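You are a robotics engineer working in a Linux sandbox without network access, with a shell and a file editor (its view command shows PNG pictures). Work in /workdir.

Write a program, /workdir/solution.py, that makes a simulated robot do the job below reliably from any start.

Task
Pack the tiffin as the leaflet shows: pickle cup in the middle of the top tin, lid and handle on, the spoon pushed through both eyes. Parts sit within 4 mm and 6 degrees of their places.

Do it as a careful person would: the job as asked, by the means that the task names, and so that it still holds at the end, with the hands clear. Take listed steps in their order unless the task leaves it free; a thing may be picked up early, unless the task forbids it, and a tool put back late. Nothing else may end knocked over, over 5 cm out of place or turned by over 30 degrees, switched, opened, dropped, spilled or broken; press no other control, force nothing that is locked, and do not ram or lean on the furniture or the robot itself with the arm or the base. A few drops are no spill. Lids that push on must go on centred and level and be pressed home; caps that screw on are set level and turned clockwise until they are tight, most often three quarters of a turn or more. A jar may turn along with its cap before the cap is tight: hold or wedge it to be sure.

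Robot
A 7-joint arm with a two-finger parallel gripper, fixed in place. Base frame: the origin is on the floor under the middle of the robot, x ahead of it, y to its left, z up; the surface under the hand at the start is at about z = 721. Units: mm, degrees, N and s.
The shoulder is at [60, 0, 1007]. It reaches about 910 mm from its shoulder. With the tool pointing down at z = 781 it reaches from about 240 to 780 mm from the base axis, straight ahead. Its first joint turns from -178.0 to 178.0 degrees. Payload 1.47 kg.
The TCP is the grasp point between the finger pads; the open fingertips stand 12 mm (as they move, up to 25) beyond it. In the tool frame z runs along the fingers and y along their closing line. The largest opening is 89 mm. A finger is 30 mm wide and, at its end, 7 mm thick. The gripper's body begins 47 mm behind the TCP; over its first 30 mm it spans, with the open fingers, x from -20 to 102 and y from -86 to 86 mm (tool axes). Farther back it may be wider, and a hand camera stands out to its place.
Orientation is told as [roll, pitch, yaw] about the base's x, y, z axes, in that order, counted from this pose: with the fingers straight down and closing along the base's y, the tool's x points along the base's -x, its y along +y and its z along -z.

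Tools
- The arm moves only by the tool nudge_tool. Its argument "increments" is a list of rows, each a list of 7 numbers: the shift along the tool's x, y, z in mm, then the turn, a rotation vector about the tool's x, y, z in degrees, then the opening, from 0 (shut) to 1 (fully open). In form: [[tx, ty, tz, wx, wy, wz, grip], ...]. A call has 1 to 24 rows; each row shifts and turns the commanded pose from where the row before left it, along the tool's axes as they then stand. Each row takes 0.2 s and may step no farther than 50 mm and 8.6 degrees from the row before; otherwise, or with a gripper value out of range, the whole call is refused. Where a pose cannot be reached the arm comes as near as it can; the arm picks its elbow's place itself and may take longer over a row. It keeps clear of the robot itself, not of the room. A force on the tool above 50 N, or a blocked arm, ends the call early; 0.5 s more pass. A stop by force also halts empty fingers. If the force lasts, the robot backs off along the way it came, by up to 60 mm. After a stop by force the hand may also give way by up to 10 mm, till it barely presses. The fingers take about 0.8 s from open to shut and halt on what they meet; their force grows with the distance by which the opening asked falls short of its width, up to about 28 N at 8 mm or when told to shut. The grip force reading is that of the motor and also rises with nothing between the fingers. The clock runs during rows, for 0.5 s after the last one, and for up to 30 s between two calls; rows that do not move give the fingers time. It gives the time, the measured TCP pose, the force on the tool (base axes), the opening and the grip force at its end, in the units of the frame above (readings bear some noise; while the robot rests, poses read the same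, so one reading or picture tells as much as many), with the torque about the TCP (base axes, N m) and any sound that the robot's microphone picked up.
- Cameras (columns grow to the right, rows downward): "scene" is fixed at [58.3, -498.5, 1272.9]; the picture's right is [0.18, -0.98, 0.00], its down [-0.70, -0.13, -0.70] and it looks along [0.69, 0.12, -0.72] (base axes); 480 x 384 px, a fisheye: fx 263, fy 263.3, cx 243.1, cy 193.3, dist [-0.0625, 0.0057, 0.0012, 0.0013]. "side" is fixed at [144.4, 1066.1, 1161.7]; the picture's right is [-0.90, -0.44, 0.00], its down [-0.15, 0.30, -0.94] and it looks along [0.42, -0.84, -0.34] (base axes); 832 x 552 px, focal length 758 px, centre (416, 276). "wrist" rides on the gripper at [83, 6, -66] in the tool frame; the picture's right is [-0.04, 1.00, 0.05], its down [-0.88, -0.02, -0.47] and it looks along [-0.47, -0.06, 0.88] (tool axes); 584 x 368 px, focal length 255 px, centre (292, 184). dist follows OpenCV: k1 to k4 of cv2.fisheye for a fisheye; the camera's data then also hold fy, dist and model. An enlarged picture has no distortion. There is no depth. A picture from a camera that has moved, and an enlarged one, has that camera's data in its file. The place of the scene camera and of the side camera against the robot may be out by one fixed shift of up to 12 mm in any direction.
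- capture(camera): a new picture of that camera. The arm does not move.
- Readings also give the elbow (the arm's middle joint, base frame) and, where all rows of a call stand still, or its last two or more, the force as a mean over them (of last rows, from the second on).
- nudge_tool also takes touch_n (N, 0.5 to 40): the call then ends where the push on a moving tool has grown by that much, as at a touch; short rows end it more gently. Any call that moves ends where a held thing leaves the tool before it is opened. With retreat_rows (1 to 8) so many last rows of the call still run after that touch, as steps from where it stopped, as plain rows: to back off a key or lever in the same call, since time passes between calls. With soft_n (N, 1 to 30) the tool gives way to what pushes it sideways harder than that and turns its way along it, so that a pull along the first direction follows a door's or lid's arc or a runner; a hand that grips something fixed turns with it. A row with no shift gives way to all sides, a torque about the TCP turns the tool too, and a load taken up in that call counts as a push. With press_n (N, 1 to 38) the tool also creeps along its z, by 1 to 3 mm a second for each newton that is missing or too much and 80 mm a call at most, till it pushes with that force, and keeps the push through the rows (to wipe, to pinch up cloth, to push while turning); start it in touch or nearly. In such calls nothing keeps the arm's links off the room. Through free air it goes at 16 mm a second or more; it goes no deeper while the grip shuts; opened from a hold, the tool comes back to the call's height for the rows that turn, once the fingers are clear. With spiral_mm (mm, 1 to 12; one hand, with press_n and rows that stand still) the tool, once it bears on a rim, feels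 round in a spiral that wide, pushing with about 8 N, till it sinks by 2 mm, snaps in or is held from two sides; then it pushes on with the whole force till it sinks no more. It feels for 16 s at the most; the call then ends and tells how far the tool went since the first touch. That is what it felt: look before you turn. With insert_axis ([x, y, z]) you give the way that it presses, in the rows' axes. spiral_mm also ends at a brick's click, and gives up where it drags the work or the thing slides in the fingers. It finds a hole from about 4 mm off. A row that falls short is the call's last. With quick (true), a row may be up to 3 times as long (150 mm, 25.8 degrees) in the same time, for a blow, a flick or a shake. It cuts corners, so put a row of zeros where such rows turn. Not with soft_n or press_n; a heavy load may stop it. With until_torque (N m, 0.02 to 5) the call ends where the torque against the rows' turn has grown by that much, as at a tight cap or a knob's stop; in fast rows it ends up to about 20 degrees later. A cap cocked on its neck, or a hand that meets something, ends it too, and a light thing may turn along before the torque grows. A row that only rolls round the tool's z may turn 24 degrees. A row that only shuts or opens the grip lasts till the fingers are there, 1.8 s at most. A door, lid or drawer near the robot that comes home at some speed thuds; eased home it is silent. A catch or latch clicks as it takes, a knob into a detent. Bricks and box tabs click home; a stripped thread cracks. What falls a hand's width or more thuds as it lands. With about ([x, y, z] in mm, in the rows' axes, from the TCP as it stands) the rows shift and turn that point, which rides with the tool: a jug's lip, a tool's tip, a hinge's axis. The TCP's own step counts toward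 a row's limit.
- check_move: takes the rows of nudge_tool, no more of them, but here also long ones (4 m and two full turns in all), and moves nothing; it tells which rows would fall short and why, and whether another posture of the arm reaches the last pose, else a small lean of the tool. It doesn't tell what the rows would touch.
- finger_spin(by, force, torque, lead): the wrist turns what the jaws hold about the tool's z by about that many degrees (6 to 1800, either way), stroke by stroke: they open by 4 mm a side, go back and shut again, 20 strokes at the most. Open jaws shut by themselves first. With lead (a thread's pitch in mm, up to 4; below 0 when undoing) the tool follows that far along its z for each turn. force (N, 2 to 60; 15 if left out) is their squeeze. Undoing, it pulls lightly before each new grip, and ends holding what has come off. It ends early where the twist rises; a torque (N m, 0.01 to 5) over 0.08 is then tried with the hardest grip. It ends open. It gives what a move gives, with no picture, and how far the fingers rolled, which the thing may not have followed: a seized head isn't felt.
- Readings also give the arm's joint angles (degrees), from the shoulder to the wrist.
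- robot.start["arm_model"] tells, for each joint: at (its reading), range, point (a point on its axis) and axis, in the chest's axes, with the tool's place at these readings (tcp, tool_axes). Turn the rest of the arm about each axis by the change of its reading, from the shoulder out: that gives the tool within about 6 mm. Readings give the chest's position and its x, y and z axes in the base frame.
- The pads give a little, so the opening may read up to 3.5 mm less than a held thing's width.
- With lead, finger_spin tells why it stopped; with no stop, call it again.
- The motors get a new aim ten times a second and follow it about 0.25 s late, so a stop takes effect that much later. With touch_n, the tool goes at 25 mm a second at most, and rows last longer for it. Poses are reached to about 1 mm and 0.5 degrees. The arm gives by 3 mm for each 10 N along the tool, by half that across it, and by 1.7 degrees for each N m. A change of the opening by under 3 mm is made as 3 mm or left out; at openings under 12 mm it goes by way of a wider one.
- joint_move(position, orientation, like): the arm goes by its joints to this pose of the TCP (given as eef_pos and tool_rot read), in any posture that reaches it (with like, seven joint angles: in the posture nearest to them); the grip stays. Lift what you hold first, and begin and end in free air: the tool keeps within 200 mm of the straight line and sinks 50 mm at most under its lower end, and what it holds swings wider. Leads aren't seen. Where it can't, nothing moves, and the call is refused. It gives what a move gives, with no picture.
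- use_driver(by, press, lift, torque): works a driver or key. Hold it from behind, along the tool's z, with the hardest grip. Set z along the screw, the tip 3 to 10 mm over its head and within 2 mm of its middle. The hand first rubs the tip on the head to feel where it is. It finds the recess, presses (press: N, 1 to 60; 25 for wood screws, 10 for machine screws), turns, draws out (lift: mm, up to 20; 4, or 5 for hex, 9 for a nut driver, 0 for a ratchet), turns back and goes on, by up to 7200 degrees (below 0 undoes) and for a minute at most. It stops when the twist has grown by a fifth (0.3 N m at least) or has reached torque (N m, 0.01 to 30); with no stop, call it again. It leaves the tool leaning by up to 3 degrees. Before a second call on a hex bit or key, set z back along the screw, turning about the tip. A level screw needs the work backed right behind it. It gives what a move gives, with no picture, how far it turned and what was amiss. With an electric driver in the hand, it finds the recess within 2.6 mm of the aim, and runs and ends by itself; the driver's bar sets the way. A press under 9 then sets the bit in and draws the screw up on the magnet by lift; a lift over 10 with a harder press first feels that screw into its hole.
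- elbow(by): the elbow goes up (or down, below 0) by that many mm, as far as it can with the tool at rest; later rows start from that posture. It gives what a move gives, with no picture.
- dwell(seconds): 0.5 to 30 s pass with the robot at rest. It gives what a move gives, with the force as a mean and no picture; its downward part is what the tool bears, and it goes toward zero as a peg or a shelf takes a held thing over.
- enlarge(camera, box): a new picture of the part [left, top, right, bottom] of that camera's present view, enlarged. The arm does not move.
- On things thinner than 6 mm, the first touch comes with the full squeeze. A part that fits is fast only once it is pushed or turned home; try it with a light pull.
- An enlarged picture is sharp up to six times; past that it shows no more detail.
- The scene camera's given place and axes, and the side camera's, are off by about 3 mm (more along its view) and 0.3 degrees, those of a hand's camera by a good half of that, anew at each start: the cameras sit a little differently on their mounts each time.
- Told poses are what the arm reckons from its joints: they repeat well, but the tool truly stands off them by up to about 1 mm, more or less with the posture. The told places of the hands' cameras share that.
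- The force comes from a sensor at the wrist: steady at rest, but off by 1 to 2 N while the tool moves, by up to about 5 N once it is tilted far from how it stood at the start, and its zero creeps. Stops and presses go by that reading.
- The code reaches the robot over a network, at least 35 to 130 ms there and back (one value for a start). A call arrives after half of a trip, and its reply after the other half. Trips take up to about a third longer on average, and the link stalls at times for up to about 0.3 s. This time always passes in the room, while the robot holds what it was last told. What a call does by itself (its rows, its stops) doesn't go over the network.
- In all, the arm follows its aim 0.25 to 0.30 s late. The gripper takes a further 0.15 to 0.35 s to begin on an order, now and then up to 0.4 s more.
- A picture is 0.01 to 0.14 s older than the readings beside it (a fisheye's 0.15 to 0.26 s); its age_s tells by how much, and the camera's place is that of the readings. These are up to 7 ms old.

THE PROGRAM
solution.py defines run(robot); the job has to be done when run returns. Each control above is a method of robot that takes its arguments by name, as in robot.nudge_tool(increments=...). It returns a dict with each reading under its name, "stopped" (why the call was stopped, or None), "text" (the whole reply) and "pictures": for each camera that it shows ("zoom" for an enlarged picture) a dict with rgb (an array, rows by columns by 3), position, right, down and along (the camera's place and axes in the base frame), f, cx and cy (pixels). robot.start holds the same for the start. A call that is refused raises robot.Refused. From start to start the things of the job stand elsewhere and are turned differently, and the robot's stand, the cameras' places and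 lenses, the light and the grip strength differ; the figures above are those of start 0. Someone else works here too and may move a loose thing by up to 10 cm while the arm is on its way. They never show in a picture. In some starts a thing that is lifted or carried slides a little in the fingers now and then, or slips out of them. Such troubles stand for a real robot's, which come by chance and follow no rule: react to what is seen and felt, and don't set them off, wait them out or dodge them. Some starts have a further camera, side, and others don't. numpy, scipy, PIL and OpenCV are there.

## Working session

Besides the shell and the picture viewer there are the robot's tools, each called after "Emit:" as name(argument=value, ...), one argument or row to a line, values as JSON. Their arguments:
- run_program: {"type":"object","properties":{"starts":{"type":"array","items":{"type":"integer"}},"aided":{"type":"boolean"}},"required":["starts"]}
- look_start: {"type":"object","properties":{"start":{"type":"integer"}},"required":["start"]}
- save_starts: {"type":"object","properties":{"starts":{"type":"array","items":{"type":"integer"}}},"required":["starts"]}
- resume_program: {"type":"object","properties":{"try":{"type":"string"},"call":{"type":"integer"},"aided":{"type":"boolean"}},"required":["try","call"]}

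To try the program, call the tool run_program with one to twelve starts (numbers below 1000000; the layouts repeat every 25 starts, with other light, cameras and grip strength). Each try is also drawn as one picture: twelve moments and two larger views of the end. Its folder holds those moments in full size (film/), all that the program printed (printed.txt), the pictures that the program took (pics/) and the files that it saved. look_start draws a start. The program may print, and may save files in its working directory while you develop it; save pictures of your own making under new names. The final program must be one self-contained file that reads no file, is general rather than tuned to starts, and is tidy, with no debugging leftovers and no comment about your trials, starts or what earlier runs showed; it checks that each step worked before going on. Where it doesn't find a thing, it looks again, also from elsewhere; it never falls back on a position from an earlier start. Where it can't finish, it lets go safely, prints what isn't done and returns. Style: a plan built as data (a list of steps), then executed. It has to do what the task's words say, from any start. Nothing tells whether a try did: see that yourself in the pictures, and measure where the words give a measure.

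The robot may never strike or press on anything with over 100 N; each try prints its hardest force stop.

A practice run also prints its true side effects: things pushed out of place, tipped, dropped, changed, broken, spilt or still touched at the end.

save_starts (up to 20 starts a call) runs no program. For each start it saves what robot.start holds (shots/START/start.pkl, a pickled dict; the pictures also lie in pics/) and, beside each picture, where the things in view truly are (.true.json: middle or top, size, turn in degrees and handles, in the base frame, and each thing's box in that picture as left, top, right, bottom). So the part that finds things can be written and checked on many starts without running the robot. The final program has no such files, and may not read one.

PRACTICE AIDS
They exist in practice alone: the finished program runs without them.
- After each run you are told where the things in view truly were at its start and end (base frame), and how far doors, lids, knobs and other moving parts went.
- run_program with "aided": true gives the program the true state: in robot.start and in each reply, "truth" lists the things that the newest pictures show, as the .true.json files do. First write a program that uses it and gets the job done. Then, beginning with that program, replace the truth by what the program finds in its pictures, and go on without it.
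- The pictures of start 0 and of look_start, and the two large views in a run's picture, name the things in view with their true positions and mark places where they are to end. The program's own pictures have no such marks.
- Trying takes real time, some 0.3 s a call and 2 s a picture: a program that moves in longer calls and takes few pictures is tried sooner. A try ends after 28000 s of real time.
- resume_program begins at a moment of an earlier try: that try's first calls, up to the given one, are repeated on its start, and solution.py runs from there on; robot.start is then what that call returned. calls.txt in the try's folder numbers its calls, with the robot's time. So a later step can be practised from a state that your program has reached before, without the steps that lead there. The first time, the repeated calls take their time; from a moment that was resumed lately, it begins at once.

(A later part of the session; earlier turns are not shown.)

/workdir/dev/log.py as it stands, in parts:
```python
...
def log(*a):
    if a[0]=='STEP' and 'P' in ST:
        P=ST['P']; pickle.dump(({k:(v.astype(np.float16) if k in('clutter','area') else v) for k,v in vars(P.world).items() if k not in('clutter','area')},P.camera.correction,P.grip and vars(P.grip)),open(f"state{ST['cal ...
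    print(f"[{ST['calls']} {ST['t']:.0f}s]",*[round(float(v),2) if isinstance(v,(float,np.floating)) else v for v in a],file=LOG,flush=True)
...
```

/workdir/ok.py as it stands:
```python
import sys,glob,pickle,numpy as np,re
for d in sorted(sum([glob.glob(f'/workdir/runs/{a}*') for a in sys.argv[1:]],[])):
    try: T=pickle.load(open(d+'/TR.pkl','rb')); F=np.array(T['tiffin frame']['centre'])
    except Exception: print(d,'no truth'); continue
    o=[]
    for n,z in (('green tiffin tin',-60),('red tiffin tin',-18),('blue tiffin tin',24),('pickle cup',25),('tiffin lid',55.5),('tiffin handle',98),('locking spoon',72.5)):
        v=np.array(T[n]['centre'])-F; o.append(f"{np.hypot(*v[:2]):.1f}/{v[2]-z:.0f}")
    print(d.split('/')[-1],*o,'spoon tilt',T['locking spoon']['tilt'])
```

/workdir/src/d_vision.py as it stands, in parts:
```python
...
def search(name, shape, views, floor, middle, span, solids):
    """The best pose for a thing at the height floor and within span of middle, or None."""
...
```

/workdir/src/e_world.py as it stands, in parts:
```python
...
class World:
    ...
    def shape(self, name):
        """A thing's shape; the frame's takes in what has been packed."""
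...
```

Emit:
run_program(
  starts=[200,201,202,203,204,205,206,207,208,209,210,211],
  aided=true,
)

```text
start 200: the program ran to its end; ended at 1136 s after 852 calls; force stops 0; side effects: none; picture: runs/036_start200/film.png
truly, at the start (base frame, mm): tiffin frame middle [535.0, 332.0, 809.0], turned -90.0 degrees; green tiffin tin middle [496.0, 540.0, 745.0], turned -20.0 degrees; red tiffin tin middle [602.0, 172.0, 745.0], turned -21.0 degrees; blue tiffin tin middle [647.0, 468.0, 745.0], turned -45.0 degrees; pickle cup middle [684.0, 337.0, 734.0], turned 84.0 degrees; tiffin lid middle [383.0, 184.0, 735.0], turned 161.0 degrees; tiffin handle middle [431.0, 429.0, 750.0], turned -94.0 degrees; locking spoon middle [369.0, 407.0, 739.0], turned -92.0 degrees
truly, at the end (base frame, mm): tiffin frame middle [535.0, 332.0, 809.0], turned -90.0 degrees; green tiffin tin middle [536.0, 333.0, 749.0], turned 10.0 degrees; red tiffin tin middle [535.0, 332.0, 791.0], turned 80.0 degrees; blue tiffin tin middle [535.0, 332.0, 833.0], turned -75.0 degrees; pickle cup middle [535.0, 332.0, 834.0], turned 15.0 degrees; tiffin lid middle [535.0, 332.0, 865.0], turned -158.0 degrees; tiffin handle middle [535.0, 332.0, 907.0], turned -91.0 degrees; locking spoon middle [535.0, 312.0, 882.0], turned -90.0 degrees; spoon rest middle [369.0, 395.0, 730.0], turned -92.0 degrees; leaflet middle [829.0, 365.0, 854.0], turned -98.0 degrees
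The tiffin is packed.

start 201: the program ran to its end; ended at 1256 s after 985 calls; force stops 0; side effects: none; picture: runs/036_start201/film.png
truly, at the start (base frame, mm): tiffin frame middle [523.0, 420.0, 817.0], turned 0.0 degrees; green tiffin tin middle [276.0, 646.0, 753.0], turned 50.0 degrees; red tiffin tin middle [501.0, 580.0, 753.0], turned -153.0 degrees; blue tiffin tin middle [527.0, 270.0, 753.0], turned -168.0 degrees; pickle cup middle [361.0, 530.0, 742.0], turned -166.0 degrees; tiffin lid middle [352.0, 252.0, 743.0], turned -40.0 degrees; tiffin handle middle [353.0, 398.0, 758.0], turned -96.0 degrees; locking spoon middle [263.0, 443.0, 747.0], turned -79.0 degrees; spoon rest middle [254.0, 439.0, 738.0], turned -72.0 degrees; leaflet middle [739.0, 517.0, 862.0], turned -76.0 degrees
truly, at the end (base frame, mm): tiffin frame middle [523.0, 420.0, 817.0], turned 0.0 degrees; green tiffin tin middle [523.0, 420.0, 757.0], turned -8.0 degrees; red tiffin tin middle [523.0, 421.0, 799.0], turned 117.0 degrees; blue tiffin tin middle [523.0, 421.0, 841.0], turned -148.0 degrees; pickle cup middle [523.0, 421.0, 842.0], turned 165.0 degrees; tiffin lid middle [524.0, 421.0, 873.0], turned -55.0 degrees; tiffin handle middle [523.0, 421.0, 915.0], turned 180.0 degrees; locking spoon middle [502.0, 420.0, 890.0], turned -180.0 degrees; spoon rest middle [254.0, 439.0, 738.0], turned -72.0 degrees; stirring spoon middle [230.0, 743.0, 795.0], turned -102.0 degrees; leaflet middle [739.0, 517.0, 862.0], turned -76.0 degrees
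pickle cup into the middle of the blue tin, attempt 1: stopped in row 4: the held thing left the tool; the commanded pose is now the measured one
pickle cup into the middle of the blue tin, attempt 2: stopped in row 6: the held thing left the tool; the commanded pose is now the measured one
lid on, pressed home, attempt 1: stopped in row 4: the held thing left the tool; the commanded pose is now the measured one
The tiffin is packed.

start 202: the program ran to its end; ended at 1269 s after 898 calls; force stops 0; side effects: none; picture: runs/036_start202/film.png
truly, at the start (base frame, mm): tiffin frame middle [567.0, 363.0, 823.0], turned -81.0 degrees; green tiffin tin middle [555.0, 578.0, 759.0], turned -50.0 degrees; red tiffin tin middle [513.0, 183.0, 759.0], turned 129.0 degrees; blue tiffin tin middle [412.0, 506.0, 759.0], turned 82.0 degrees; pickle cup middle [601.0, 272.0, 748.0], turned 165.0 degrees; tiffin lid middle [331.0, 211.0, 748.0], turned -147.0 degrees; tiffin handle middle [433.0, 380.0, 764.0], turned 72.0 degrees; locking spoon middle [304.0, 402.0, 753.0], turned -87.0 degrees
truly, at the end (base frame, mm): tiffin frame middle [567.0, 363.0, 823.0], turned -81.0 degrees; green tiffin tin middle [567.0, 363.0, 763.0], turned -91.0 degrees; red tiffin tin middle [568.0, 364.0, 805.0], turned -154.0 degrees; blue tiffin tin middle [568.0, 363.0, 847.0], turned 91.0 degrees; pickle cup middle [568.0, 363.0, 848.0], turned -25.0 degrees; tiffin lid middle [568.0, 363.0, 878.0], turned -98.0 degrees; tiffin handle middle [567.0, 363.0, 921.0], turned 99.0 degrees; locking spoon middle [571.0, 343.0, 895.0], turned -82.0 degrees; leaflet middle [770.0, 439.0, 867.0], turned -91.0 degrees
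The tiffin is packed.

start 203: the program ran to its end; ended at 1131 s after 876 calls; force stops 0; side effects: none; picture: runs/036_start203/film.png
truly, at the start (base frame, mm): tiffin frame middle [568.0, 43.0, 808.0], turned -170.0 degrees; green tiffin tin middle [306.0, 82.0, 744.0], turned 13.0 degrees; red tiffin tin middle [702.0, 70.0, 744.0], turned 35.0 degrees; blue tiffin tin middle [650.0, 234.0, 744.0], turned -91.0 degrees; pickle cup middle [409.0, 329.0, 733.0], turned -163.0 degrees; tiffin lid middle [294.0, 238.0, 733.0], turned 154.0 degrees; tiffin handle middle [462.0, 179.0, 749.0], turned 94.0 degrees; locking spoon middle [497.0, 284.0, 738.0], turned -179.0 degrees; leaflet middle [497.0, -158.0, 853.0], turned 174.0 degrees
truly, at the end (base frame, mm): tiffin frame middle [568.0, 43.0, 808.0], turned -170.0 degrees; green tiffin tin middle [569.0, 43.0, 748.0], turned 91.0 degrees; red tiffin tin middle [569.0, 43.0, 790.0], turned 35.0 degrees; blue tiffin tin middle [569.0, 43.0, 832.0], turned -100.0 degrees; pickle cup middle [569.0, 43.0, 833.0], turned 97.0 degrees; tiffin lid middle [569.0, 43.0, 863.0], turned 114.0 degrees; tiffin handle middle [569.0, 43.0, 906.0], turned 10.0 degrees; locking spoon middle [549.0, 39.0, 881.0], turned -170.0 degrees; leaflet middle [497.0, -158.0, 853.0], turned 174.0 degrees; spoon rest middle [486.0, 282.0, 729.0], turned 171.0 degrees
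The tiffin is packed.

start 204: the program ran to its end; ended at 1716 s after 1259 calls; force stops 0; side effects: none; picture: runs/036_start204/film.png
truly, at the start (base frame, mm): tiffin frame middle [552.0, 400.0, 813.0], turned -63.0 degrees; green tiffin tin middle [386.0, 635.0, 749.0], turned 135.0 degrees; red tiffin tin middle [458.0, 236.0, 749.0], turned 161.0 degrees; blue tiffin tin middle [530.0, 604.0, 749.0], turned -172.0 degrees; pickle cup middle [461.0, 375.0, 738.0], turned 99.0 degrees; tiffin lid middle [294.0, 291.0, 738.0], turned 62.0 degrees; tiffin handle middle [382.0, 427.0, 754.0], turned -90.0 degrees; locking spoon middle [311.0, 474.0, 730.0], turned -77.0 degrees; spoon rest middle [306.0, 466.0, 734.0], turned -113.0 degrees
truly, at the end (base frame, mm): tiffin frame middle [552.0, 400.0, 813.0], turned -63.0 degrees; green tiffin tin middle [552.0, 401.0, 753.0], turned -138.0 degrees; red tiffin tin middle [552.0, 401.0, 795.0], turned -132.0 degrees; blue tiffin tin middle [552.0, 401.0, 837.0], turned 141.0 degrees; pickle cup middle [552.0, 401.0, 838.0], turned -60.0 degrees; tiffin lid middle [552.0, 401.0, 868.0], turned 110.0 degrees; tiffin handle middle [553.0, 397.0, 911.0], turned -63.0 degrees; locking spoon middle [571.0, 362.0, 890.0], turned -63.0 degrees
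blue tin onto the red one, attempt 1: the blue tin has slid in the fingers
pickle cup into the middle of the blue tin, attempt 1: stopped in row 4: the held thing left the tool; the commanded pose is now the measured one
spoon off its rest, attempt 1: the fingers do not get down beside the spoon
spoon through both eyes, attempt 1: stopped in row 4: the held thing left the tool; the commanded pose is now the measured one
spoon through both eyes, attempt 2: the spoon is not to be seen
spoon pushed home, attempt 1: the spoon is not to be seen
spoon pushed home, attempt 2: the spoon is not to be seen
spoon pushed home, attempt 3: the spoon is not to be seen
spoon pushed home, attempt 4: the spoon is not to be seen
spoon pushed home, attempt 5: the spoon is not to be seen
spoon pushed home, attempt 6: the spoon is not to be seen
spoon pushed home, attempt 7: the spoon is not to be seen
spoon pushed home, attempt 8: the spoon is not to be seen
Not done: spoon pushed home

start 205: the program ran to its end; ended at 1092 s after 853 calls; force stops 0; side effects: none; picture: runs/036_start205/film.png
truly, at the start (base frame, mm): tiffin frame middle [481.0, 353.0, 808.0], turned -105.0 degrees; green tiffin tin middle [567.0, 168.0, 744.0], turned -15.0 degrees; red tiffin tin middle [591.0, 505.0, 744.0], turned -21.0 degrees; blue tiffin tin middle [443.0, 559.0, 744.0], turned 137.0 degrees; pickle cup middle [287.0, 569.0, 733.0], turned -36.0 degrees; tiffin lid middle [402.0, 156.0, 733.0], turned -7.0 degrees; tiffin handle middle [375.0, 306.0, 749.0], turned -102.0 degrees; locking spoon middle [287.0, 340.0, 734.0], turned -90.0 degrees; spoon rest middle [275.0, 326.0, 729.0], turned -113.0 degrees; stirring spoon middle [335.0, 688.0, 786.0], turned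 -85.0 degrees
truly, at the end (base frame, mm): tiffin frame middle [481.0, 353.0, 808.0], turned -104.0 degrees; green tiffin tin middle [482.0, 354.0, 748.0], turned 33.0 degrees; red tiffin tin middle [481.0, 354.0, 790.0], turned -55.0 degrees; blue tiffin tin middle [482.0, 354.0, 832.0], turned 152.0 degrees; pickle cup middle [482.0, 353.0, 833.0], turned 0.0 degrees; tiffin lid middle [482.0, 354.0, 863.0], turned 29.0 degrees; tiffin handle middle [482.0, 353.0, 906.0], turned 76.0 degrees; locking spoon middle [477.0, 334.0, 881.0], turned -104.0 degrees; spoon rest middle [275.0, 326.0, 729.0], turned -113.0 degrees; leaflet middle [753.0, 416.0, 853.0], turned -91.0 degrees
The tiffin is packed.

start 206: the program ran to its end; ended at 1210 s after 925 calls; force stops 0; side effects: none; picture: runs/036_start206/film.png
truly, at the start (base frame, mm): tiffin frame middle [484.0, 457.0, 805.0], turned -124.0 degrees; green tiffin tin middle [566.0, 285.0, 741.0], turned 98.0 degrees; red tiffin tin middle [315.0, 620.0, 741.0], turned -137.0 degrees; blue tiffin tin middle [510.0, 579.0, 741.0], turned -78.0 degrees; pickle cup middle [232.0, 522.0, 730.0], turned 62.0 degrees; tiffin lid middle [328.0, 272.0, 730.0], turned 113.0 degrees; tiffin handle middle [363.0, 443.0, 746.0], turned 93.0 degrees; locking spoon middle [290.0, 428.0, 735.0], turned -83.0 degrees; spoon rest middle [305.0, 426.0, 726.0], turned -88.0 degrees
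truly, at the end (base frame, mm): tiffin frame middle [484.0, 457.0, 805.0], turned -124.0 degrees; green tiffin tin middle [484.0, 457.0, 745.0], turned 119.0 degrees; red tiffin tin middle [485.0, 457.0, 787.0], turned -141.0 degrees; blue tiffin tin middle [485.0, 458.0, 829.0], turned -114.0 degrees; pickle cup middle [484.0, 457.0, 830.0], turned 97.0 degrees; tiffin lid middle [485.0, 458.0, 860.0], turned 110.0 degrees; tiffin handle middle [483.0, 457.0, 903.0], turned 56.0 degrees; locking spoon middle [472.0, 440.0, 878.0], turned -124.0 degrees; spoon rest middle [305.0, 426.0, 726.0], turned -88.0 degrees; leaflet middle [754.0, 436.0, 850.0], turned -87.0 degrees
green tin into the frame, attempt 1: the green tin has slid in the fingers
lid on, pressed home, attempt 1: the lid has slid in the fingers
The tiffin is packed.

start 207: the program ran to its end; ended at 1151 s after 875 calls; force stops 0; side effects: none; picture: runs/036_start207/film.png
truly, at the start (base frame, mm): tiffin frame middle [444.0, 219.0, 807.0], turned -72.0 degrees; green tiffin tin middle [563.0, 589.0, 743.0], turned 163.0 degrees; red tiffin tin middle [391.0, 570.0, 743.0], turned 11.0 degrees; blue tiffin tin middle [554.0, 309.0, 743.0], turned -13.0 degrees; pickle cup middle [597.0, 448.0, 732.0], turned -174.0 degrees; tiffin lid middle [320.0, 221.0, 732.0], turned -84.0 degrees; tiffin handle middle [417.0, 416.0, 748.0], turned -65.0 degrees; locking spoon middle [319.0, 396.0, 725.0], turned -102.0 degrees
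truly, at the end (base frame, mm): tiffin frame middle [442.0, 219.0, 807.0], turned -72.0 degrees; green tiffin tin middle [442.0, 220.0, 747.0], turned -68.0 degrees; red tiffin tin middle [443.0, 220.0, 789.0], turned 59.0 degrees; blue tiffin tin middle [443.0, 220.0, 831.0], turned 34.0 degrees; pickle cup middle [444.0, 220.0, 832.0], turned -146.0 degrees; tiffin lid middle [443.0, 220.0, 862.0], turned -146.0 degrees; tiffin handle middle [443.0, 219.0, 905.0], turned -72.0 degrees; locking spoon middle [448.0, 200.0, 880.0], turned -73.0 degrees
spoon off its rest, attempt 1: the fingers do not get down beside the spoon
The tiffin is packed.

start 208: the program ran to its end; ended at 1163 s after 892 calls; force stops 0; side effects: none; picture: runs/036_start208/film.png
truly, at the start (base frame, mm): tiffin frame middle [635.0, 313.0, 813.0], turned -178.0 degrees; green tiffin tin middle [656.0, 129.0, 749.0], turned -155.0 degrees; red tiffin tin middle [438.0, 523.0, 749.0], turned -97.0 degrees; blue tiffin tin middle [583.0, 476.0, 749.0], turned 2.0 degrees; pickle cup middle [547.0, 380.0, 738.0], turned 17.0 degrees; tiffin lid middle [404.0, 167.0, 739.0], turned 118.0 degrees; tiffin handle middle [537.0, 163.0, 754.0], turned 62.0 degrees; locking spoon middle [374.0, 332.0, 743.0], turned -110.0 degrees; spoon rest middle [371.0, 322.0, 734.0], turned -80.0 degrees; stirring spoon middle [439.0, 629.0, 791.0], turned -85.0 degrees; stirring spoon middle [435.0, 673.0, 791.0], turned -85.0 degrees
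truly, at the end (base frame, mm): tiffin frame middle [635.0, 313.0, 813.0], turned -178.0 degrees; green tiffin tin middle [635.0, 313.0, 753.0], turned -134.0 degrees; red tiffin tin middle [637.0, 313.0, 795.0], turned -115.0 degrees; blue tiffin tin middle [636.0, 314.0, 837.0], turned -37.0 degrees; pickle cup middle [635.0, 313.0, 838.0], turned -121.0 degrees; tiffin lid middle [636.0, 314.0, 869.0], turned 109.0 degrees; tiffin handle middle [635.0, 313.0, 911.0], turned -179.0 degrees; locking spoon middle [615.0, 312.0, 886.0], turned -179.0 degrees; spoon rest middle [371.0, 321.0, 734.0], turned -80.0 degrees; stirring spoon middle [439.0, 629.0, 791.0], turned -85.0 degrees; leaflet middle [865.0, 340.0, 858.0], turned -100.0 degrees; stirring spoon middle [435.0, 673.0, 791.0], turned -85.0 degrees
spoon off its rest, attempt 1: the fingers did not close on the spoon
The tiffin is packed.

start 209: the program ran to its end; ended at 1270 s after 968 calls; force stops 0; side effects: none; picture: runs/036_start209/film.png
truly, at the start (base frame, mm): tiffin frame middle [487.0, 51.0, 816.0], turned -129.0 degrees; green tiffin tin middle [705.0, 277.0, 752.0], turned 148.0 degrees; red tiffin tin middle [717.0, 54.0, 752.0], turned -85.0 degrees; blue tiffin tin middle [334.0, 45.0, 752.0], turned 71.0 degrees; pickle cup middle [361.0, 334.0, 741.0], turned 90.0 degrees; tiffin lid middle [338.0, 220.0, 741.0], turned 7.0 degrees; tiffin handle middle [529.0, 162.0, 757.0], turned 180.0 degrees; locking spoon middle [508.0, 267.0, 734.0], turned -165.0 degrees; leaflet middle [545.0, -144.0, 860.0], turned -178.0 degrees
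truly, at the end (base frame, mm): tiffin frame middle [487.0, 51.0, 816.0], turned -129.0 degrees; green tiffin tin middle [488.0, 51.0, 756.0], turned 159.0 degrees; red tiffin tin middle [488.0, 51.0, 798.0], turned -57.0 degrees; blue tiffin tin middle [489.0, 52.0, 840.0], turned -50.0 degrees; pickle cup middle [488.0, 51.0, 841.0], turned 81.0 degrees; tiffin lid middle [489.0, 52.0, 871.0], turned -2.0 degrees; tiffin handle middle [487.0, 51.0, 914.0], turned -130.0 degrees; locking spoon middle [499.0, 67.0, 889.0], turned 51.0 degrees; spoon rest middle [504.0, 260.0, 737.0], turned -128.0 degrees; stirring spoon middle [810.0, 285.0, 794.0], turned -168.0 degrees; leaflet middle [545.0, -144.0, 860.0], turned -178.0 degrees; stirring spoon middle [853.0, 295.0, 794.0], turned -168.0 degrees; green pot lid middle [832.0, 139.0, 741.0], turned -61.0 degrees; carrier handle middle [905.0, 307.0, 805.0], turned -78.0 degrees; white pot lid middle [838.0, 43.0, 741.0], turned -50.0 degrees; spoon block middle [860.0, 297.0, 746.0], turned -168.0 degrees
spoon off its rest, attempt 1: the fingers do not get down beside the spoon
spoon off its rest, attempt 2: stopped in row 5: the held thing left the tool; the commanded pose is now the measured one
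The tiffin is packed.

start 210: the program ran to its end; ended at 1157 s after 913 calls; force stops 0; side effects: none; picture: runs/036_start210/film.png
truly, at the start (base frame, mm): tiffin frame middle [671.0, -2.0, 812.0], turned -145.0 degrees; green tiffin tin middle [767.0, 169.0, 748.0], turned -164.0 degrees; red tiffin tin middle [659.0, 269.0, 748.0], turned -59.0 degrees; blue tiffin tin middle [548.0, -157.0, 748.0], turned 158.0 degrees; pickle cup middle [583.0, 119.0, 737.0], turned 62.0 degrees; tiffin lid middle [480.0, -35.0, 737.0], turned -9.0 degrees; tiffin handle middle [389.0, 141.0, 753.0], turned 46.0 degrees; locking spoon middle [495.0, 154.0, 742.0], turned -139.0 degrees; spoon rest middle [485.0, 163.0, 733.0], turned 73.0 degrees; stirring spoon middle [705.0, 392.0, 790.0], turned -122.0 degrees; stirring spoon middle [729.0, 429.0, 790.0], turned -122.0 degrees
truly, at the end (base frame, mm): 
spoon off its rest, attempt 1: the fingers do not get down beside the spoon
The tiffin is packed.

start 211: the program ran to its end; ended at 456 s after 371 calls; force stops 0; side effects: none; picture: runs/036_start211/film.png
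truly, at the start (base frame, mm): tiffin frame middle [595.0, 9.0, 819.0], turned -23.0 degrees; green tiffin tin middle [485.0, -113.0, 755.0], turned -23.0 degrees; red tiffin tin middle [683.0, 97.0, 755.0], turned -142.0 degrees; blue tiffin tin middle [617.0, 266.0, 755.0], turned 136.0 degrees; pickle cup middle [844.0, 140.0, 744.0], turned -134.0 degrees; tiffin lid middle [359.0, -10.0, 745.0], turned 67.0 degrees; tiffin handle middle [539.0, 108.0, 760.0], turned -138.0 degrees; locking spoon middle [472.0, 200.0, 746.0], turned -123.0 degrees; spoon rest middle [473.0, 178.0, 740.0], turned -100.0 degrees
truly, at the end (base frame, mm): tiffin frame middle [595.0, 9.0, 819.0], turned -23.0 degrees; green tiffin tin middle [595.0, 10.0, 759.0], turned -15.0 degrees; red tiffin tin middle [595.0, 10.0, 801.0], turned -166.0 degrees; blue tiffin tin middle [595.0, 9.0, 843.0], turned 84.0 degrees; pickle cup middle [927.0, 111.0, 744.0], turned -138.0 degrees; tiffin lid middle [359.0, -10.0, 745.0], turned 67.0 degrees; tiffin handle middle [539.0, 108.0, 760.0], turned -138.0 degrees; locking spoon middle [472.0, 200.0, 746.0], turned -123.0 degrees; stirring spoon middle [665.0, 391.0, 797.0], turned -131.0 degrees; stirring spoon middle [694.0, 424.0, 797.0], turned -131.0 degrees; green pot lid middle [784.0, 287.0, 745.0], turned -89.0 degrees; carrier handle middle [729.0, 465.0, 808.0], turned -41.0 degrees; white pot lid middle [851.0, 227.0, 745.0], turned -100.0 degrees; green fennel pot middle [845.0, 353.0, 766.0], turned -60.0 degrees; white sugar pot middle [903.0, 300.0, 766.0], turned -22.0 degrees; spacer sleeve middle [785.0, 403.0, 748.0], turned -8.0 degrees
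pickle cup into the middle of the blue tin, attempt 1: it is out of the arm's reach
pickle cup into the middle of the blue tin, attempt 2: it is out of the arm's reach
pickle cup into the middle of the blue tin, attempt 3: it is out of the arm's reach
pickle cup into the middle of the blue tin, attempt 4: it is out of the arm's reach
pickle cup into the middle of the blue tin, attempt 5: it is out of the arm's reach
pickle cup into the middle of the blue tin, attempt 6: it is out of the arm's reach
pickle cup into the middle of the blue tin, attempt 7: it is out of the arm's reach
pickle cup into the middle of the blue tin, attempt 8: it is out of the arm's reach
Not done: pickle cup into the middle of the blue tin; lid on, pressed home; handle over both posts; spoon off its rest; spoon through both eyes; spoon pushed home
```

```bash
cd /workdir && python3 ok.py 036_start210; ./lg 036_start204 "spoon through" "spoon pushed" "convey|opening|posts|track|thread \[" | cut -c1-125; d=runs/036_start204; n=$(grep -n "LOST spoon" $d/log.txt | cut -d: -f1); sed -n "$((n-22)),$((n-3))p" $d/log.txt | sed 's/^\[[0-9]* [0-9]*s\]//; s/\[[^]]*\]//; s/  */ /g; s/stride//' | tr '\n' ';'; ls $d/film | tr '\n' ' '; grep "confirm spoon" $d/log.txt | head -1
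```

```text
036_start210 1.0/0 1.0/0 1.0/0 1.0/0 1.0/-0 1.0/0 233.8/-142 spoon tilt 0
[799 1066s] STEP spoon through both eyes
[811 1079s] pick spoon cost 1.87 (-7, 0, 0) [ 46.13 499.59 749.64 -43.87 3.26 -3.39] 409.62
[840 1118s] take: short by 1.87
[844 1121s] hold2 spoon 0.97 [-0.02 -0.45 0. 0. -0. 0.25] err [-0.2 -0.7 0.8] 0.2 tilt 1 f66.jpg
[848 1132s] hold2 spoon 0.86 [-0.31 -0.06 0. 0. -0. 0.03] err [ 0.7 -1.2 -0. ] -0.3 tilt 1 f67.jpg
[874 1169s] advance [ 1.19 0.56 -0.02] [ 0.57 -0.24 -1.66]
[928 1248s] TROUBLE stopped in row 4: the held thing left the tool; the commanded pose is now the measured one
[928 1248s] STEP spoon through both eyes
[929 1249s] LOST spoon 0.0 [640.92 224.28 891.27]
[951 1278s] TROUBLE the spoon is not to be seen
[951 1278s] STEP spoon through both eyes
[952 1286s] STEP spoon pushed home
  60.5 [ 0.16 -0.15 0.06];  56.5 [ 0.1 -0.06 0.01];  52.5 [ 0.07 -0.04 0.08];  48.5 [ 0.1 -0.04 0.01];  44.5 [ 0.05 -0.09 0.09];  40.5 [ 0.02 -0.03 0.07];  36.5 [ 0.11 -0.1 0.01];  32.5 [ 0.07 -0.06 0.04];  28.5 [ 0.16 -0.04 0.09];  24.5 [0.13 0.02 0.01];  20.5 [0.09 0.04 0.03];  16.5 [0.1 0.03 0.06];  12.5 [ 0.11 -0.03 0.04];  8.5 [ 0.11 -0.09 -0. ];  4.5 [ 0.08 -0.05 -0.02];  0.5 [ 0.13 -0.04 0.07];  0.0 [ 0.09 -0.04 0.01]; advance None ;  13.5 [-0.02 0.04 0.01];  12.0 [-0.06 0.09 0.03];00_0s.png 01_49s.png 02_109s.png 03_184s.png 04_261s.png 05_404s.png 06_559s.png 07_819s.png 08_962s.png 09_1192s.png 10_1395s.png 11_1716s.png [971 1315s] confirm spoon 0.06 [-194.87    3.88  162.05    2.43] err [  51.4 -107.2    6. ] -1.4 tilt 20 f68.jpg
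```

```bash
cd /workdir && d=runs/036_start204; python3 -c "
import cv2
im=cv2.imread('$d/film.png'); cv2.imwrite('v/a.jpg',im[600:])"; grep -E "^\[92[0-9] " $d/log.txt | cut -c1-100 | tail -8; cat src/d_vision.py | sed -n '/^def fit/,/^def calibrate/p' | grep -v "^$" | head -120
```

```text
[921 1236s]       stride 0.5 [-0.17 -0.44 -0.32] [ 0.13 -0.04  0.07]
[922 1237s]       stride 0.0 [-0.14  0.21 -0.42] [ 0.09 -0.04  0.01]
[922 1237s]   advance None [-0.14  0.21 -0.42]
[925 1241s]       stride 13.5 [-0.06 -0.12  0.38] [-0.02  0.04  0.01]
[926 1242s]       stride 12.0 [-0.18  0.44  0.18] [-0.06  0.09  0.03]
[928 1248s] TROUBLE stopped in row 4: the held thing left the tool; the commanded pose is now the me
[928 1248s] STEP spoon through both eyes
[929 1249s] LOST spoon 0.0 [640.92 224.28 891.27]
def fit(shape, pose, views, spread, reach, solids, pivot=(0, 0, 0)):
    """The pose near the given one that suits the views best, and the share of its edges that are seen."""
    def moved(x):
        return nudged(pose @ centre, x) @ back
    centre, back = shift(*pivot), inverse(shift(*pivot))
    eyes = [inverse(view.pose) for view in views]
    x, hits = align([(shape, view) for view in views], lambda x, k: eyes[k] @ moved(x), spread, reach, solids)
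    hits = np.concatenate(hits)
    return moved(x), float(hits.sum() / max(len(hits), 40))
def edge_field(views, xs, ys, z, signed):
    """Directions of the edges that the views show on a level grid, as a mean of vectors up to 1 long."""
    grid = np.dstack([*np.meshgrid(xs, ys), np.full((len(ys), len(xs)), z)])
    total, count = np.zeros((2, len(ys), len(xs)), np.float32), np.full(grid.shape[:2], 0.2, np.float32)
    for view in views:
        coarse = grid[2::4, 2::4]
        seen = view.shows(coarse.reshape(-1, 3)).reshape(coarse.shape[:2]).astype(np.uint8)
        if not seen.any():
            continue
        seen = cv2.resize(cv2.erode(seen, None), (len(xs), len(ys)))
        coarseness = (xs[1] - xs[0]) * view.focal / (view.pose[2, 3] - z)
        tones = sample(cv2.GaussianBlur(view.tones, (0, 0), 0.5 * coarseness), view.project(grid))
        tones = tones.min(2) if signed else tones
        dx, dy = (cv2.Sobel(tones, cv2.CV_32F, *order, scale=0.25) for order in ((1, 0), (0, 1)))
        if signed:
            total += seen * np.array([dx, dy]) / np.sqrt(dx ** 2 + dy ** 2 + 0.2 ** 2)
        else:
            doubled = np.array([dx ** 2 - dy ** 2, 2 * dx * dy]).sum(3)
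            total += seen * doubled / ((dx ** 2 + dy ** 2).sum(2) + 0.12 ** 2)
        count += seen
    return total / count
def candidates(shape, views, table, middle, span, count):
    """The level poses within span of middle at which a shape's flat outline matches best."""
    cell = 1.5
    xs, ys = (np.arange(m - span, m + span, cell) for m in middle[:2])
    signed = shape.flat[:, 6].any()
    centre = shape.flat[:, :3].mean(0)
    half = int(np.linalg.norm(shape.flat[:, :3] - centre, axis=1).max() / cell) + 4
    is_round = np.ptp(np.linalg.norm(shape.flat[:, :2], axis=1)) < 5
    found = []
    for level in shape.levels:
        directions = edge_field(views, xs, ys, table + level, signed)
        for angle in [0] if is_round else np.arange(0, shape.period, 3):
            cells = np.rint(carry(turn(z=angle), shape.flat[:, :3] - centre) / cell).astype(int) + half
            tx, ty, _ = carry(turn(z=angle), shape.flat[:, 3:6]).T
            score = 0
            for layer, values in zip(directions, np.array([-ty, tx]) * shape.flat[:, 6] if signed
                                     else (ty ** 2 - tx ** 2, -2 * tx * ty)):
                kernel = np.zeros((2 * half + 1,) * 2, np.float32)
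                np.add.at(kernel, (cells[:, 1], cells[:, 0]), values / len(values))
                score = score + cv2.filter2D(layer, -1, cv2.GaussianBlur(kernel, (0, 0), 0.6),
                                             borderType=cv2.BORDER_CONSTANT)
            for _ in range(count if is_round else 2):
                _, best, _, (i, j) = cv2.minMaxLoc(score)
                found.append((best, shift(xs[i], ys[j], table + level) @ turn(z=angle) @ shift(*-centre)))
                cv2.circle(score, (i, j), 8, -1, -1)
    kept = []
    for score, pose in sorted(found, key=lambda item: -item[0]):
        if len(kept) < count and all(length(difference(other, pose)[[0, 1, 5]]) > 12 for _, other in kept):
            kept.append((score, pose))
    return kept
def stereo(view, others):
    """The points in space on which a view and its near neighbours agree."""
    columns, rows = np.meshgrid(*map(np.arange, view.size))
    rays = np.dstack([(np.dstack([columns, rows]) - view.centre) / view.focal, np.ones(rows.shape)])
    nearness = np.linspace(1 / 2500, 1 / 130, 80)
    def detail(tones):
        return tones - 0.8 * cv2.blur(tones, (15, 15))
    own, costs = detail(view.tones), np.zeros((len(nearness), *rows.shape), np.float32)
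    for other in others:
        between, theirs = inverse(other.pose) @ view.pose, detail(other.tones)
        turned = (rays @ between[:3, :3].T).astype(np.float32)
        for cost, near in zip(costs, nearness):
            pixels = other.pixels(turned + np.float32(near * between[:3, 3]))
            cost += cv2.blur(np.minimum(np.abs(sample(theirs, pixels) - own).sum(2), 0.5), (5, 5))
    best = np.clip(costs.argmin(0), 1, len(nearness) - 2)
    before, least, after = (costs[best + k, rows, columns] for k in (-1, 0, 1))
    for k in range(-3, 4):
        costs[np.clip(best + k, 0, len(nearness) - 1), rows, columns] = np.inf
    smooth = cv2.morphologyEx(best.astype(np.uint8), cv2.MORPH_GRADIENT, np.ones((3, 3))) <= 1
    sure = smooth & (least + 0.02 < 0.8 * costs.min(0)) & (least < np.minimum(before, after))
    level = best[sure] + 0.5 * (before - after)[sure] / (np.maximum(before, after) - least)[sure]
    points = carry(view.pose, rays[sure] / np.interp(level, range(len(nearness)), nearness)[:, None])
    points = points[points[:, 2] > 600]
    for each in [view] + others:
        points = points[each.shows(points)]
    return points
def colour_at(points, normals, views):
    """The middle colour of those points that face the cameras; None if too few do."""
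    colours = np.zeros((0, 3))
    for view in views:
        seen = view.shows(points) & ((unit(view.pose[:3, 3] - points) * normals).sum(1) > 0.2)
        columns, rows = np.rint(view.project(points[seen])).astype(int).T
        colours = np.vstack([colours, view.rgb[rows, columns]])
    return np.median(colours, 0) if len(colours) >= 8 else None
def looks_like(name, pose, views):
    """Whether the colours at a pose are those of the named thing."""
    def band(radius, z, facing=0):
        points = ring(radius, z, 0)[:, :3]
        normals = facing * unit(points * [1, 1, 0]) if facing else points * 0 + UP
        return np.array([carry(pose, points), normals @ pose[:3, :3].T])
    if name in TINS:
        paint = colour_at(*np.hstack([band(TIN_RADIUS, 32, 1), band(TIN_RADIUS - TIN_WALL, 37, -1)]), views)
        channel = ("red", "green", "blue").index(name.split()[0])
        return paint is not None and paint[channel] > (1.9, 1.1, 1.1)[channel] * np.delete(paint, channel).max()
    if name == "cup":
        pickle = colour_at(*band(10, 25), views)
        return pickle is not None and pickle[0] > 1.6 * pickle[1:].max()
    if name == "lid":
        knob, steel = colour_at(*band(7, 27), views), colour_at(*band(42, 9), views)
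        if knob is None or steel is None:
            return False
        return knob.sum() < 0.75 * steel.sum() and np.ptp(knob) < 0.48 * knob.max()
    return True
def turned_to_posts(pose, views, solids):
    """The frame's pose, turned about its axis to the places where the views hint at the posts' edges."""
    fence = Shape(np.array([[*(54.2 * toward(angle) + z * UP), *UP, 0, 0, 0]
                            for angle in range(360) for z in range(25, 170, 12)]), [], (), np.zeros(0))
    total, count = np.zeros(180), np.ones(180)
    for view in views:
        probe = Probe(fence, inverse(view.pose) @ pose, view, 1.0, solids)
```

View /workdir/v/a.jpg

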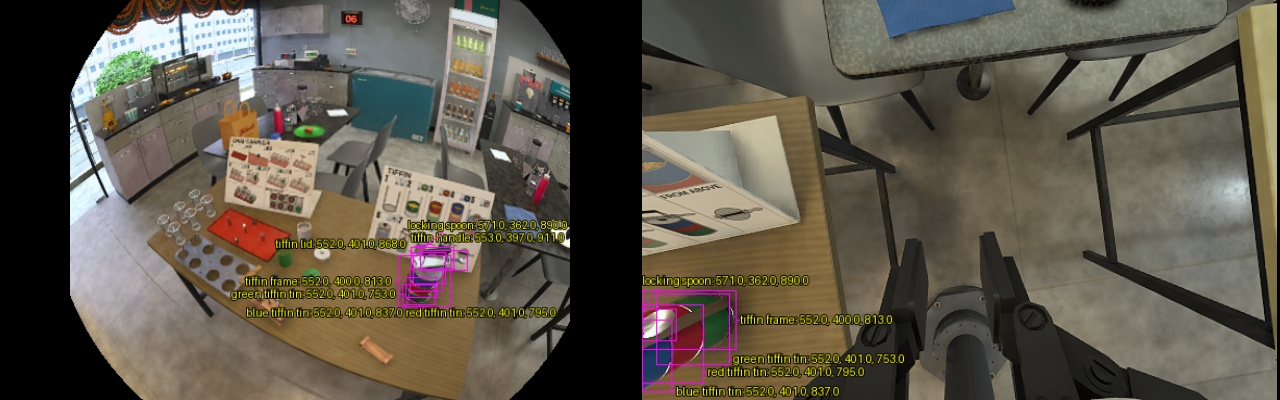

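```bash
cd /workdir && sed -n '/^class Camera/,/^class Probe/p' src/d_vision.py | grep -v "^$" | head -50; sed -n '/^def refit/,/^def sight_tins/p' src/d_vision.py | grep -v "^$"; cat dev/r8.py 2>/dev/null | head -20; ls dev; ./lg 036_start211 pickle zzz | head -5
```

```text
class Camera:
    """The wrist camera."""
    def __init__(self, robot, arm):
        self.robot, self.arm = robot, arm
        self.correction = np.eye(4)
        self.plain = self.shoot()
        self.mount = inverse(arm.pose) @ self.plain.told
    def shoot(self, middle=None, zoom=1.0):
        if middle is None:
            picture = self.robot.capture(camera="wrist")["pictures"]["wrist"]
        else:
            extent = np.rint(self.plain.size / zoom)
            corner = np.clip(np.rint(middle - extent / 2), 0, self.plain.size - extent)
            part = np.r_[corner, corner + extent].astype(int).tolist()
            picture = self.robot.enlarge(camera="wrist", box=part)["pictures"]["zoom"]
        return View(picture, self.arm.pose, self.arm.opening, self.correction)
    def quarters(self):
        """The whole view, as four enlarged pictures."""
        return [self.shoot(self.plain.size * corner, 1.88) for corner in product((0, 1), repeat=2)]
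    def close_up(self, points, margin=10.0):
        """An enlarged picture of points and so many mm round them."""
        local = carry(inverse(self.arm.pose @ self.mount @ self.correction), points)
        pixels, border = self.plain.pixels(local), margin * self.plain.focal / max(local[:, 2].mean(), 50)
        low, high = np.clip([pixels.min(0) - border, pixels.max(0) + border], 0, self.plain.size)
        return self.shoot((low + high) / 2, np.clip((self.plain.size / (high - low + 1)).min(), 1.05, 6))
def refit(name, shape, pose, views, solids, reach=6):
    """A standing or lying thing's pose near the given one, and the share of its edges that are matched."""
    spread = [4, 4, 0, 0, 0, 3 if shape.period else 0]
    if length((views[0].hand - views[-1].hand)[:3, 3]) > 40:    # two places tell heights, too
        spread[2:5] = (6, 0.5, 6) if name == "spoon" else (0.15, 0, 0)
    for within in (reach, 2.5):
        pose, share = fit(shape, pose, views, spread, within, solids)
    return pose, share
def search(name, shape, views, floor, middle, span, solids):
    """The best pose for a thing at the height floor and within span of middle, or None."""
    best, found = 0, None
    options = candidates(shape, views, floor, middle, span, 6)
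    for score, start in options:
        if score < max(0.15, 0.6 * options[0][0]):
            break
        for pose in turned_to_posts(start, views, solids) if name == "frame" else [start]:
            pose, share = refit(name, shape, pose, views, solids)
            log('    search', name, score, share, pose[:3, 3], looks_like(name, pose, views))
            if share > shape.proof and score + share > best and looks_like(name, pose, views):
                best, found = score + share, pose
    return found
class Camera:
    """The wrist camera."""
    def __init__(self, robot, arm):
        self.robot, self.arm = robot, arm
        self.correction = np.eye(4)
        self.plain = self.shoot()
        self.mount = inverse(arm.pose) @ self.plain.told
    def shoot(self, middle=None, zoom=1.0):
        if middle is None:
            picture = self.robot.capture(camera="wrist")["pictures"]["wrist"]
        else:
            extent = np.rint(self.plain.size / zoom)
            corner = np.clip(np.rint(middle - extent / 2), 0, self.plain.size - extent)
            part = np.r_[corner, corner + extent].astype(int).tolist()
            picture = self.robot.enlarge(camera="wrist", box=part)["pictures"]["zoom"]
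        return View(picture, self.arm.pose, self.arm.opening, self.correction)
    def quarters(self):
        """The whole view, as four enlarged pictures."""
        return [self.shoot(self.plain.size * corner, 1.88) for corner in product((0, 1), repeat=2)]
    def close_up(self, points, margin=10.0):
        """An enlarged picture of points and so many mm round them."""
        local = carry(inverse(self.arm.pose @ self.mount @ self.correction), points)
        pixels, border = self.plain.pixels(local), margin * self.plain.focal / max(local[:, 2].mean(), 50)
        low, high = np.clip([pixels.min(0) - border, pixels.max(0) + border], 0, self.plain.size)
        return self.shoot((low + high) / 2, np.clip((self.plain.size / (high - low + 1)).min(), 1.05, 6))
base.py
dbg.py
e1.py
e2.py
ed.py
lib.py
log.py
r1.py
r2.py
r9.py
t1.py
t10.py
t11.py
t12.py
t13.py
t14.py
t15.py
t2.py
t3.py
t4.py
t5.py
t6.py
t7.py
t8.py
t9.py
util.py
[340 414s] STEP pickle cup into the middle of the blue tin
[341 416s] pick cup cost 68.48 (0, 0, 20) [ 10.58 790.58 760.15 50.58 -33.22 -27.3 ] 629.92
[348 421s] track cup 0.94 [0.08 0.28 0. 0. 0. 0. ] err [ 0.1 -0.3 -0.3] -0.0 tilt 0 f26.jpg
[352 433s] track cup 0.03 [-5.56 -2.5 0. 0. 0. 0. ] err [-88.7 30.3 -0.3] -0.0 tilt 0 f27.jpg
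[363 441s] SOUGHT cup [926.15 110.8 730.98] err [-0.9 -0.2 -0. ] -0.0 tilt 0
```

```bash
cd /workdir && d=runs/036_start211; python3 -c "
import cv2,numpy as np
im=cv2.imread('$d/film.png'); m=cv2.imread('$d/map.png'); m=cv2.resize(m,None,fx=400/m.shape[0],fy=400/m.shape[0]); cv2.imwrite('v/a.jpg',np.hstack([im[600:],m]))"
```

```text
(no output)
```

View /workdir/v/a.jpg

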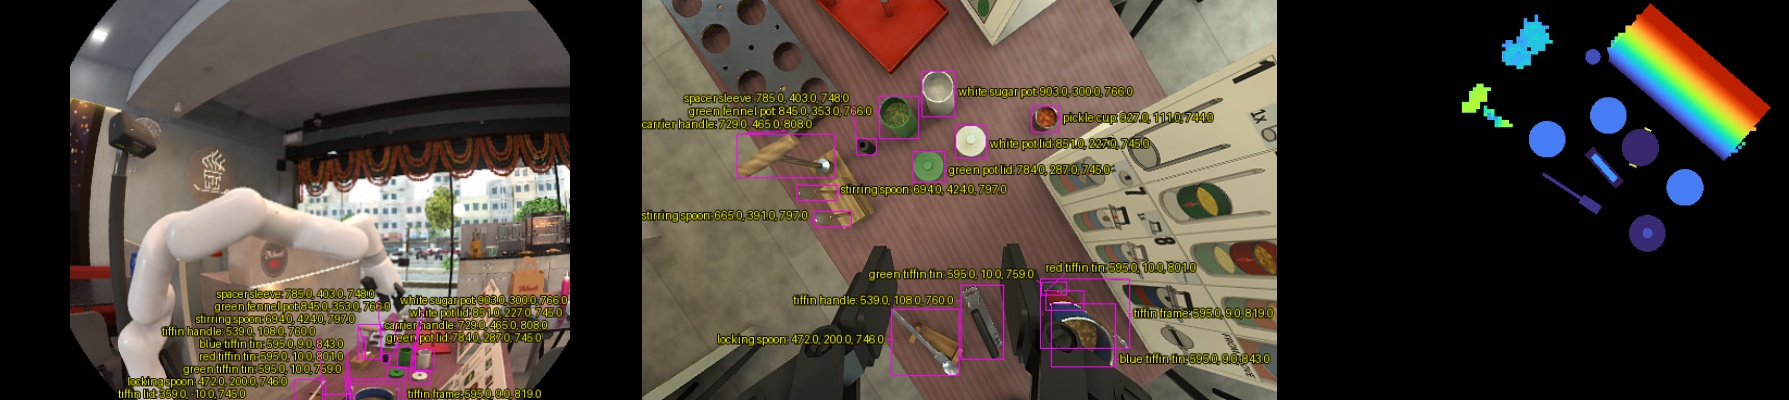

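```bash
cd /workdir && python3 - <<'E'
import glob,re,numpy as np
seen={}
for d in sorted(glob.glob('runs/0[23]*')):
    try: L=open(d+'/log.txt').read()
    except: continue
    if 'STEP red' not in L and 'SOUGHT green' not in L or 'found green' not in L: continue
    s=d.split('start')[1]; ev=[]; lost=False
    P={m[0]:np.array(m[1].split(),float) for m in re.findall(r'found (\w+)(?: tin)? \[([^\]]*)\]',L)}
    for l in L.split('\n'):
        if 'LOST' in l: lost=l.split('LOST ')[1].split()[0]
        m=re.search(r'SOUGHT (\w+)(?: tin| handle)? \[([^\]]*)\]',l)
        if m and m[1] not in (lost,'toppled') and m[1] in P:
            p=np.array(m[2].split(),float); ev.append(f"{m[1]} {np.hypot(*(P[m[1]][:2]-[60,0])):.0f}>{np.hypot(*(p[:2]-[60,0])):.0f} d{np.linalg.norm(p-P[m[1]]):.0f}")
    seen[s]=ev or seen.get(s,[])
print(len(seen),{k:v[:2] for k,v in seen.items() if v})
E
```

```text
38 {'5': ['red 733>745 d63'], '7': ['handle 548>442 d202', 'frame 442>442 d4'], '4': ['frame 634>637 d96', 'spoon 511>477 d53'], '11': ['lid 300>338 d51'], '12': ['green 848>890 d49'], '15': ['handle 534>601 d99'], '16': ['spoon 396>468 d184'], '17': ['spoon 334>330 d7', 'frame 616>591 d34'], '19': ['cup 486>490 d60'], '37': ['green 848>833 d85'], '24': ['green 778>761 d51', 'spoon 467>464 d6'], '201': ['blue 539>614 d79'], '203': ['blue 636>650 d51'], '209': ['blue 278>328 d54'], '210': ['lid 422>473 d99'], '211': ['cup 796>873 d87']}
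```

```bash
cd /workdir && cat dev/r2.py | head -30; sed -n 1,45p src/g_spoon.py | sed -n 14,45p
```

```text
def _run(robot):
    P=Packer(robot); w=P.world; T={t['name']:t for t in robot.start['truth']}
    far=P.arm.pose[0,3]>500
    P.camera.correction=nudged(np.eye(4),[-3.15,.43,1.34,.13,.23,-.08] if not far else [0]*6)
    w.table=725.3 if far else 719.; w.poses={'frame':shift(635,313,w.table) if far else shift(444,219,719.7)@turn(z=-72)}
    P.seek('handle',P.arm.pose[:3,3])
    P.stand_up()
    print(tilt_of(w.poses['handle']))
    def thread(self, step):
        """Take the spoon by its shoulder and slide it through both eyes, as far as the fingers can go."""
        arm, world = self.arm, self.world
        if self.in_eyes():
            return
        pose, terrain = world.poses["spoon"], Terrain(world.heights(but="spoon"))
        if world.held or tilt_of(pose) > 4 or terrain.cost(pose @ SPOON_GRIP.hand(6), SPOON_GRIP.gape) > 2 * CRAMPED:
            self.lay_out(step)
        self.measure_frame(step)
        self.pick("spoon", [SPOON_GRIP], half_turns=(0,))
        home = world.poses["frame"] @ self.best_side(step)
        self.convey(home @ shift(-BLADE - 16, 0, 35))
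        try:
            self.gauge_tip(home)
            self.slide_in(home)
        except Trouble:
            self.draw_back(home)
            raise
        world.poses["spoon"], world.held = arm.pose @ world.hold, None
        arm.line(shift(z=-1.5) @ arm.aim)
        arm.jaws(40)
        arm.line(shift(*-70 * home[:3, 0]) @ arm.aim, step=10)

    def in_eyes(self):
        world = self.world
        return not world.held and abs(world.poses["spoon"][2, 3] - world.table - EYE_Z) < 8

    def best_side(self, step):
        """The spoon's place in the frame's axes, from the side on which the hand has more room."""
        world, options = self.world, []
        terrain = Terrain(world.heights(but="frame"))
        for spin in turns_of("frame"):
```

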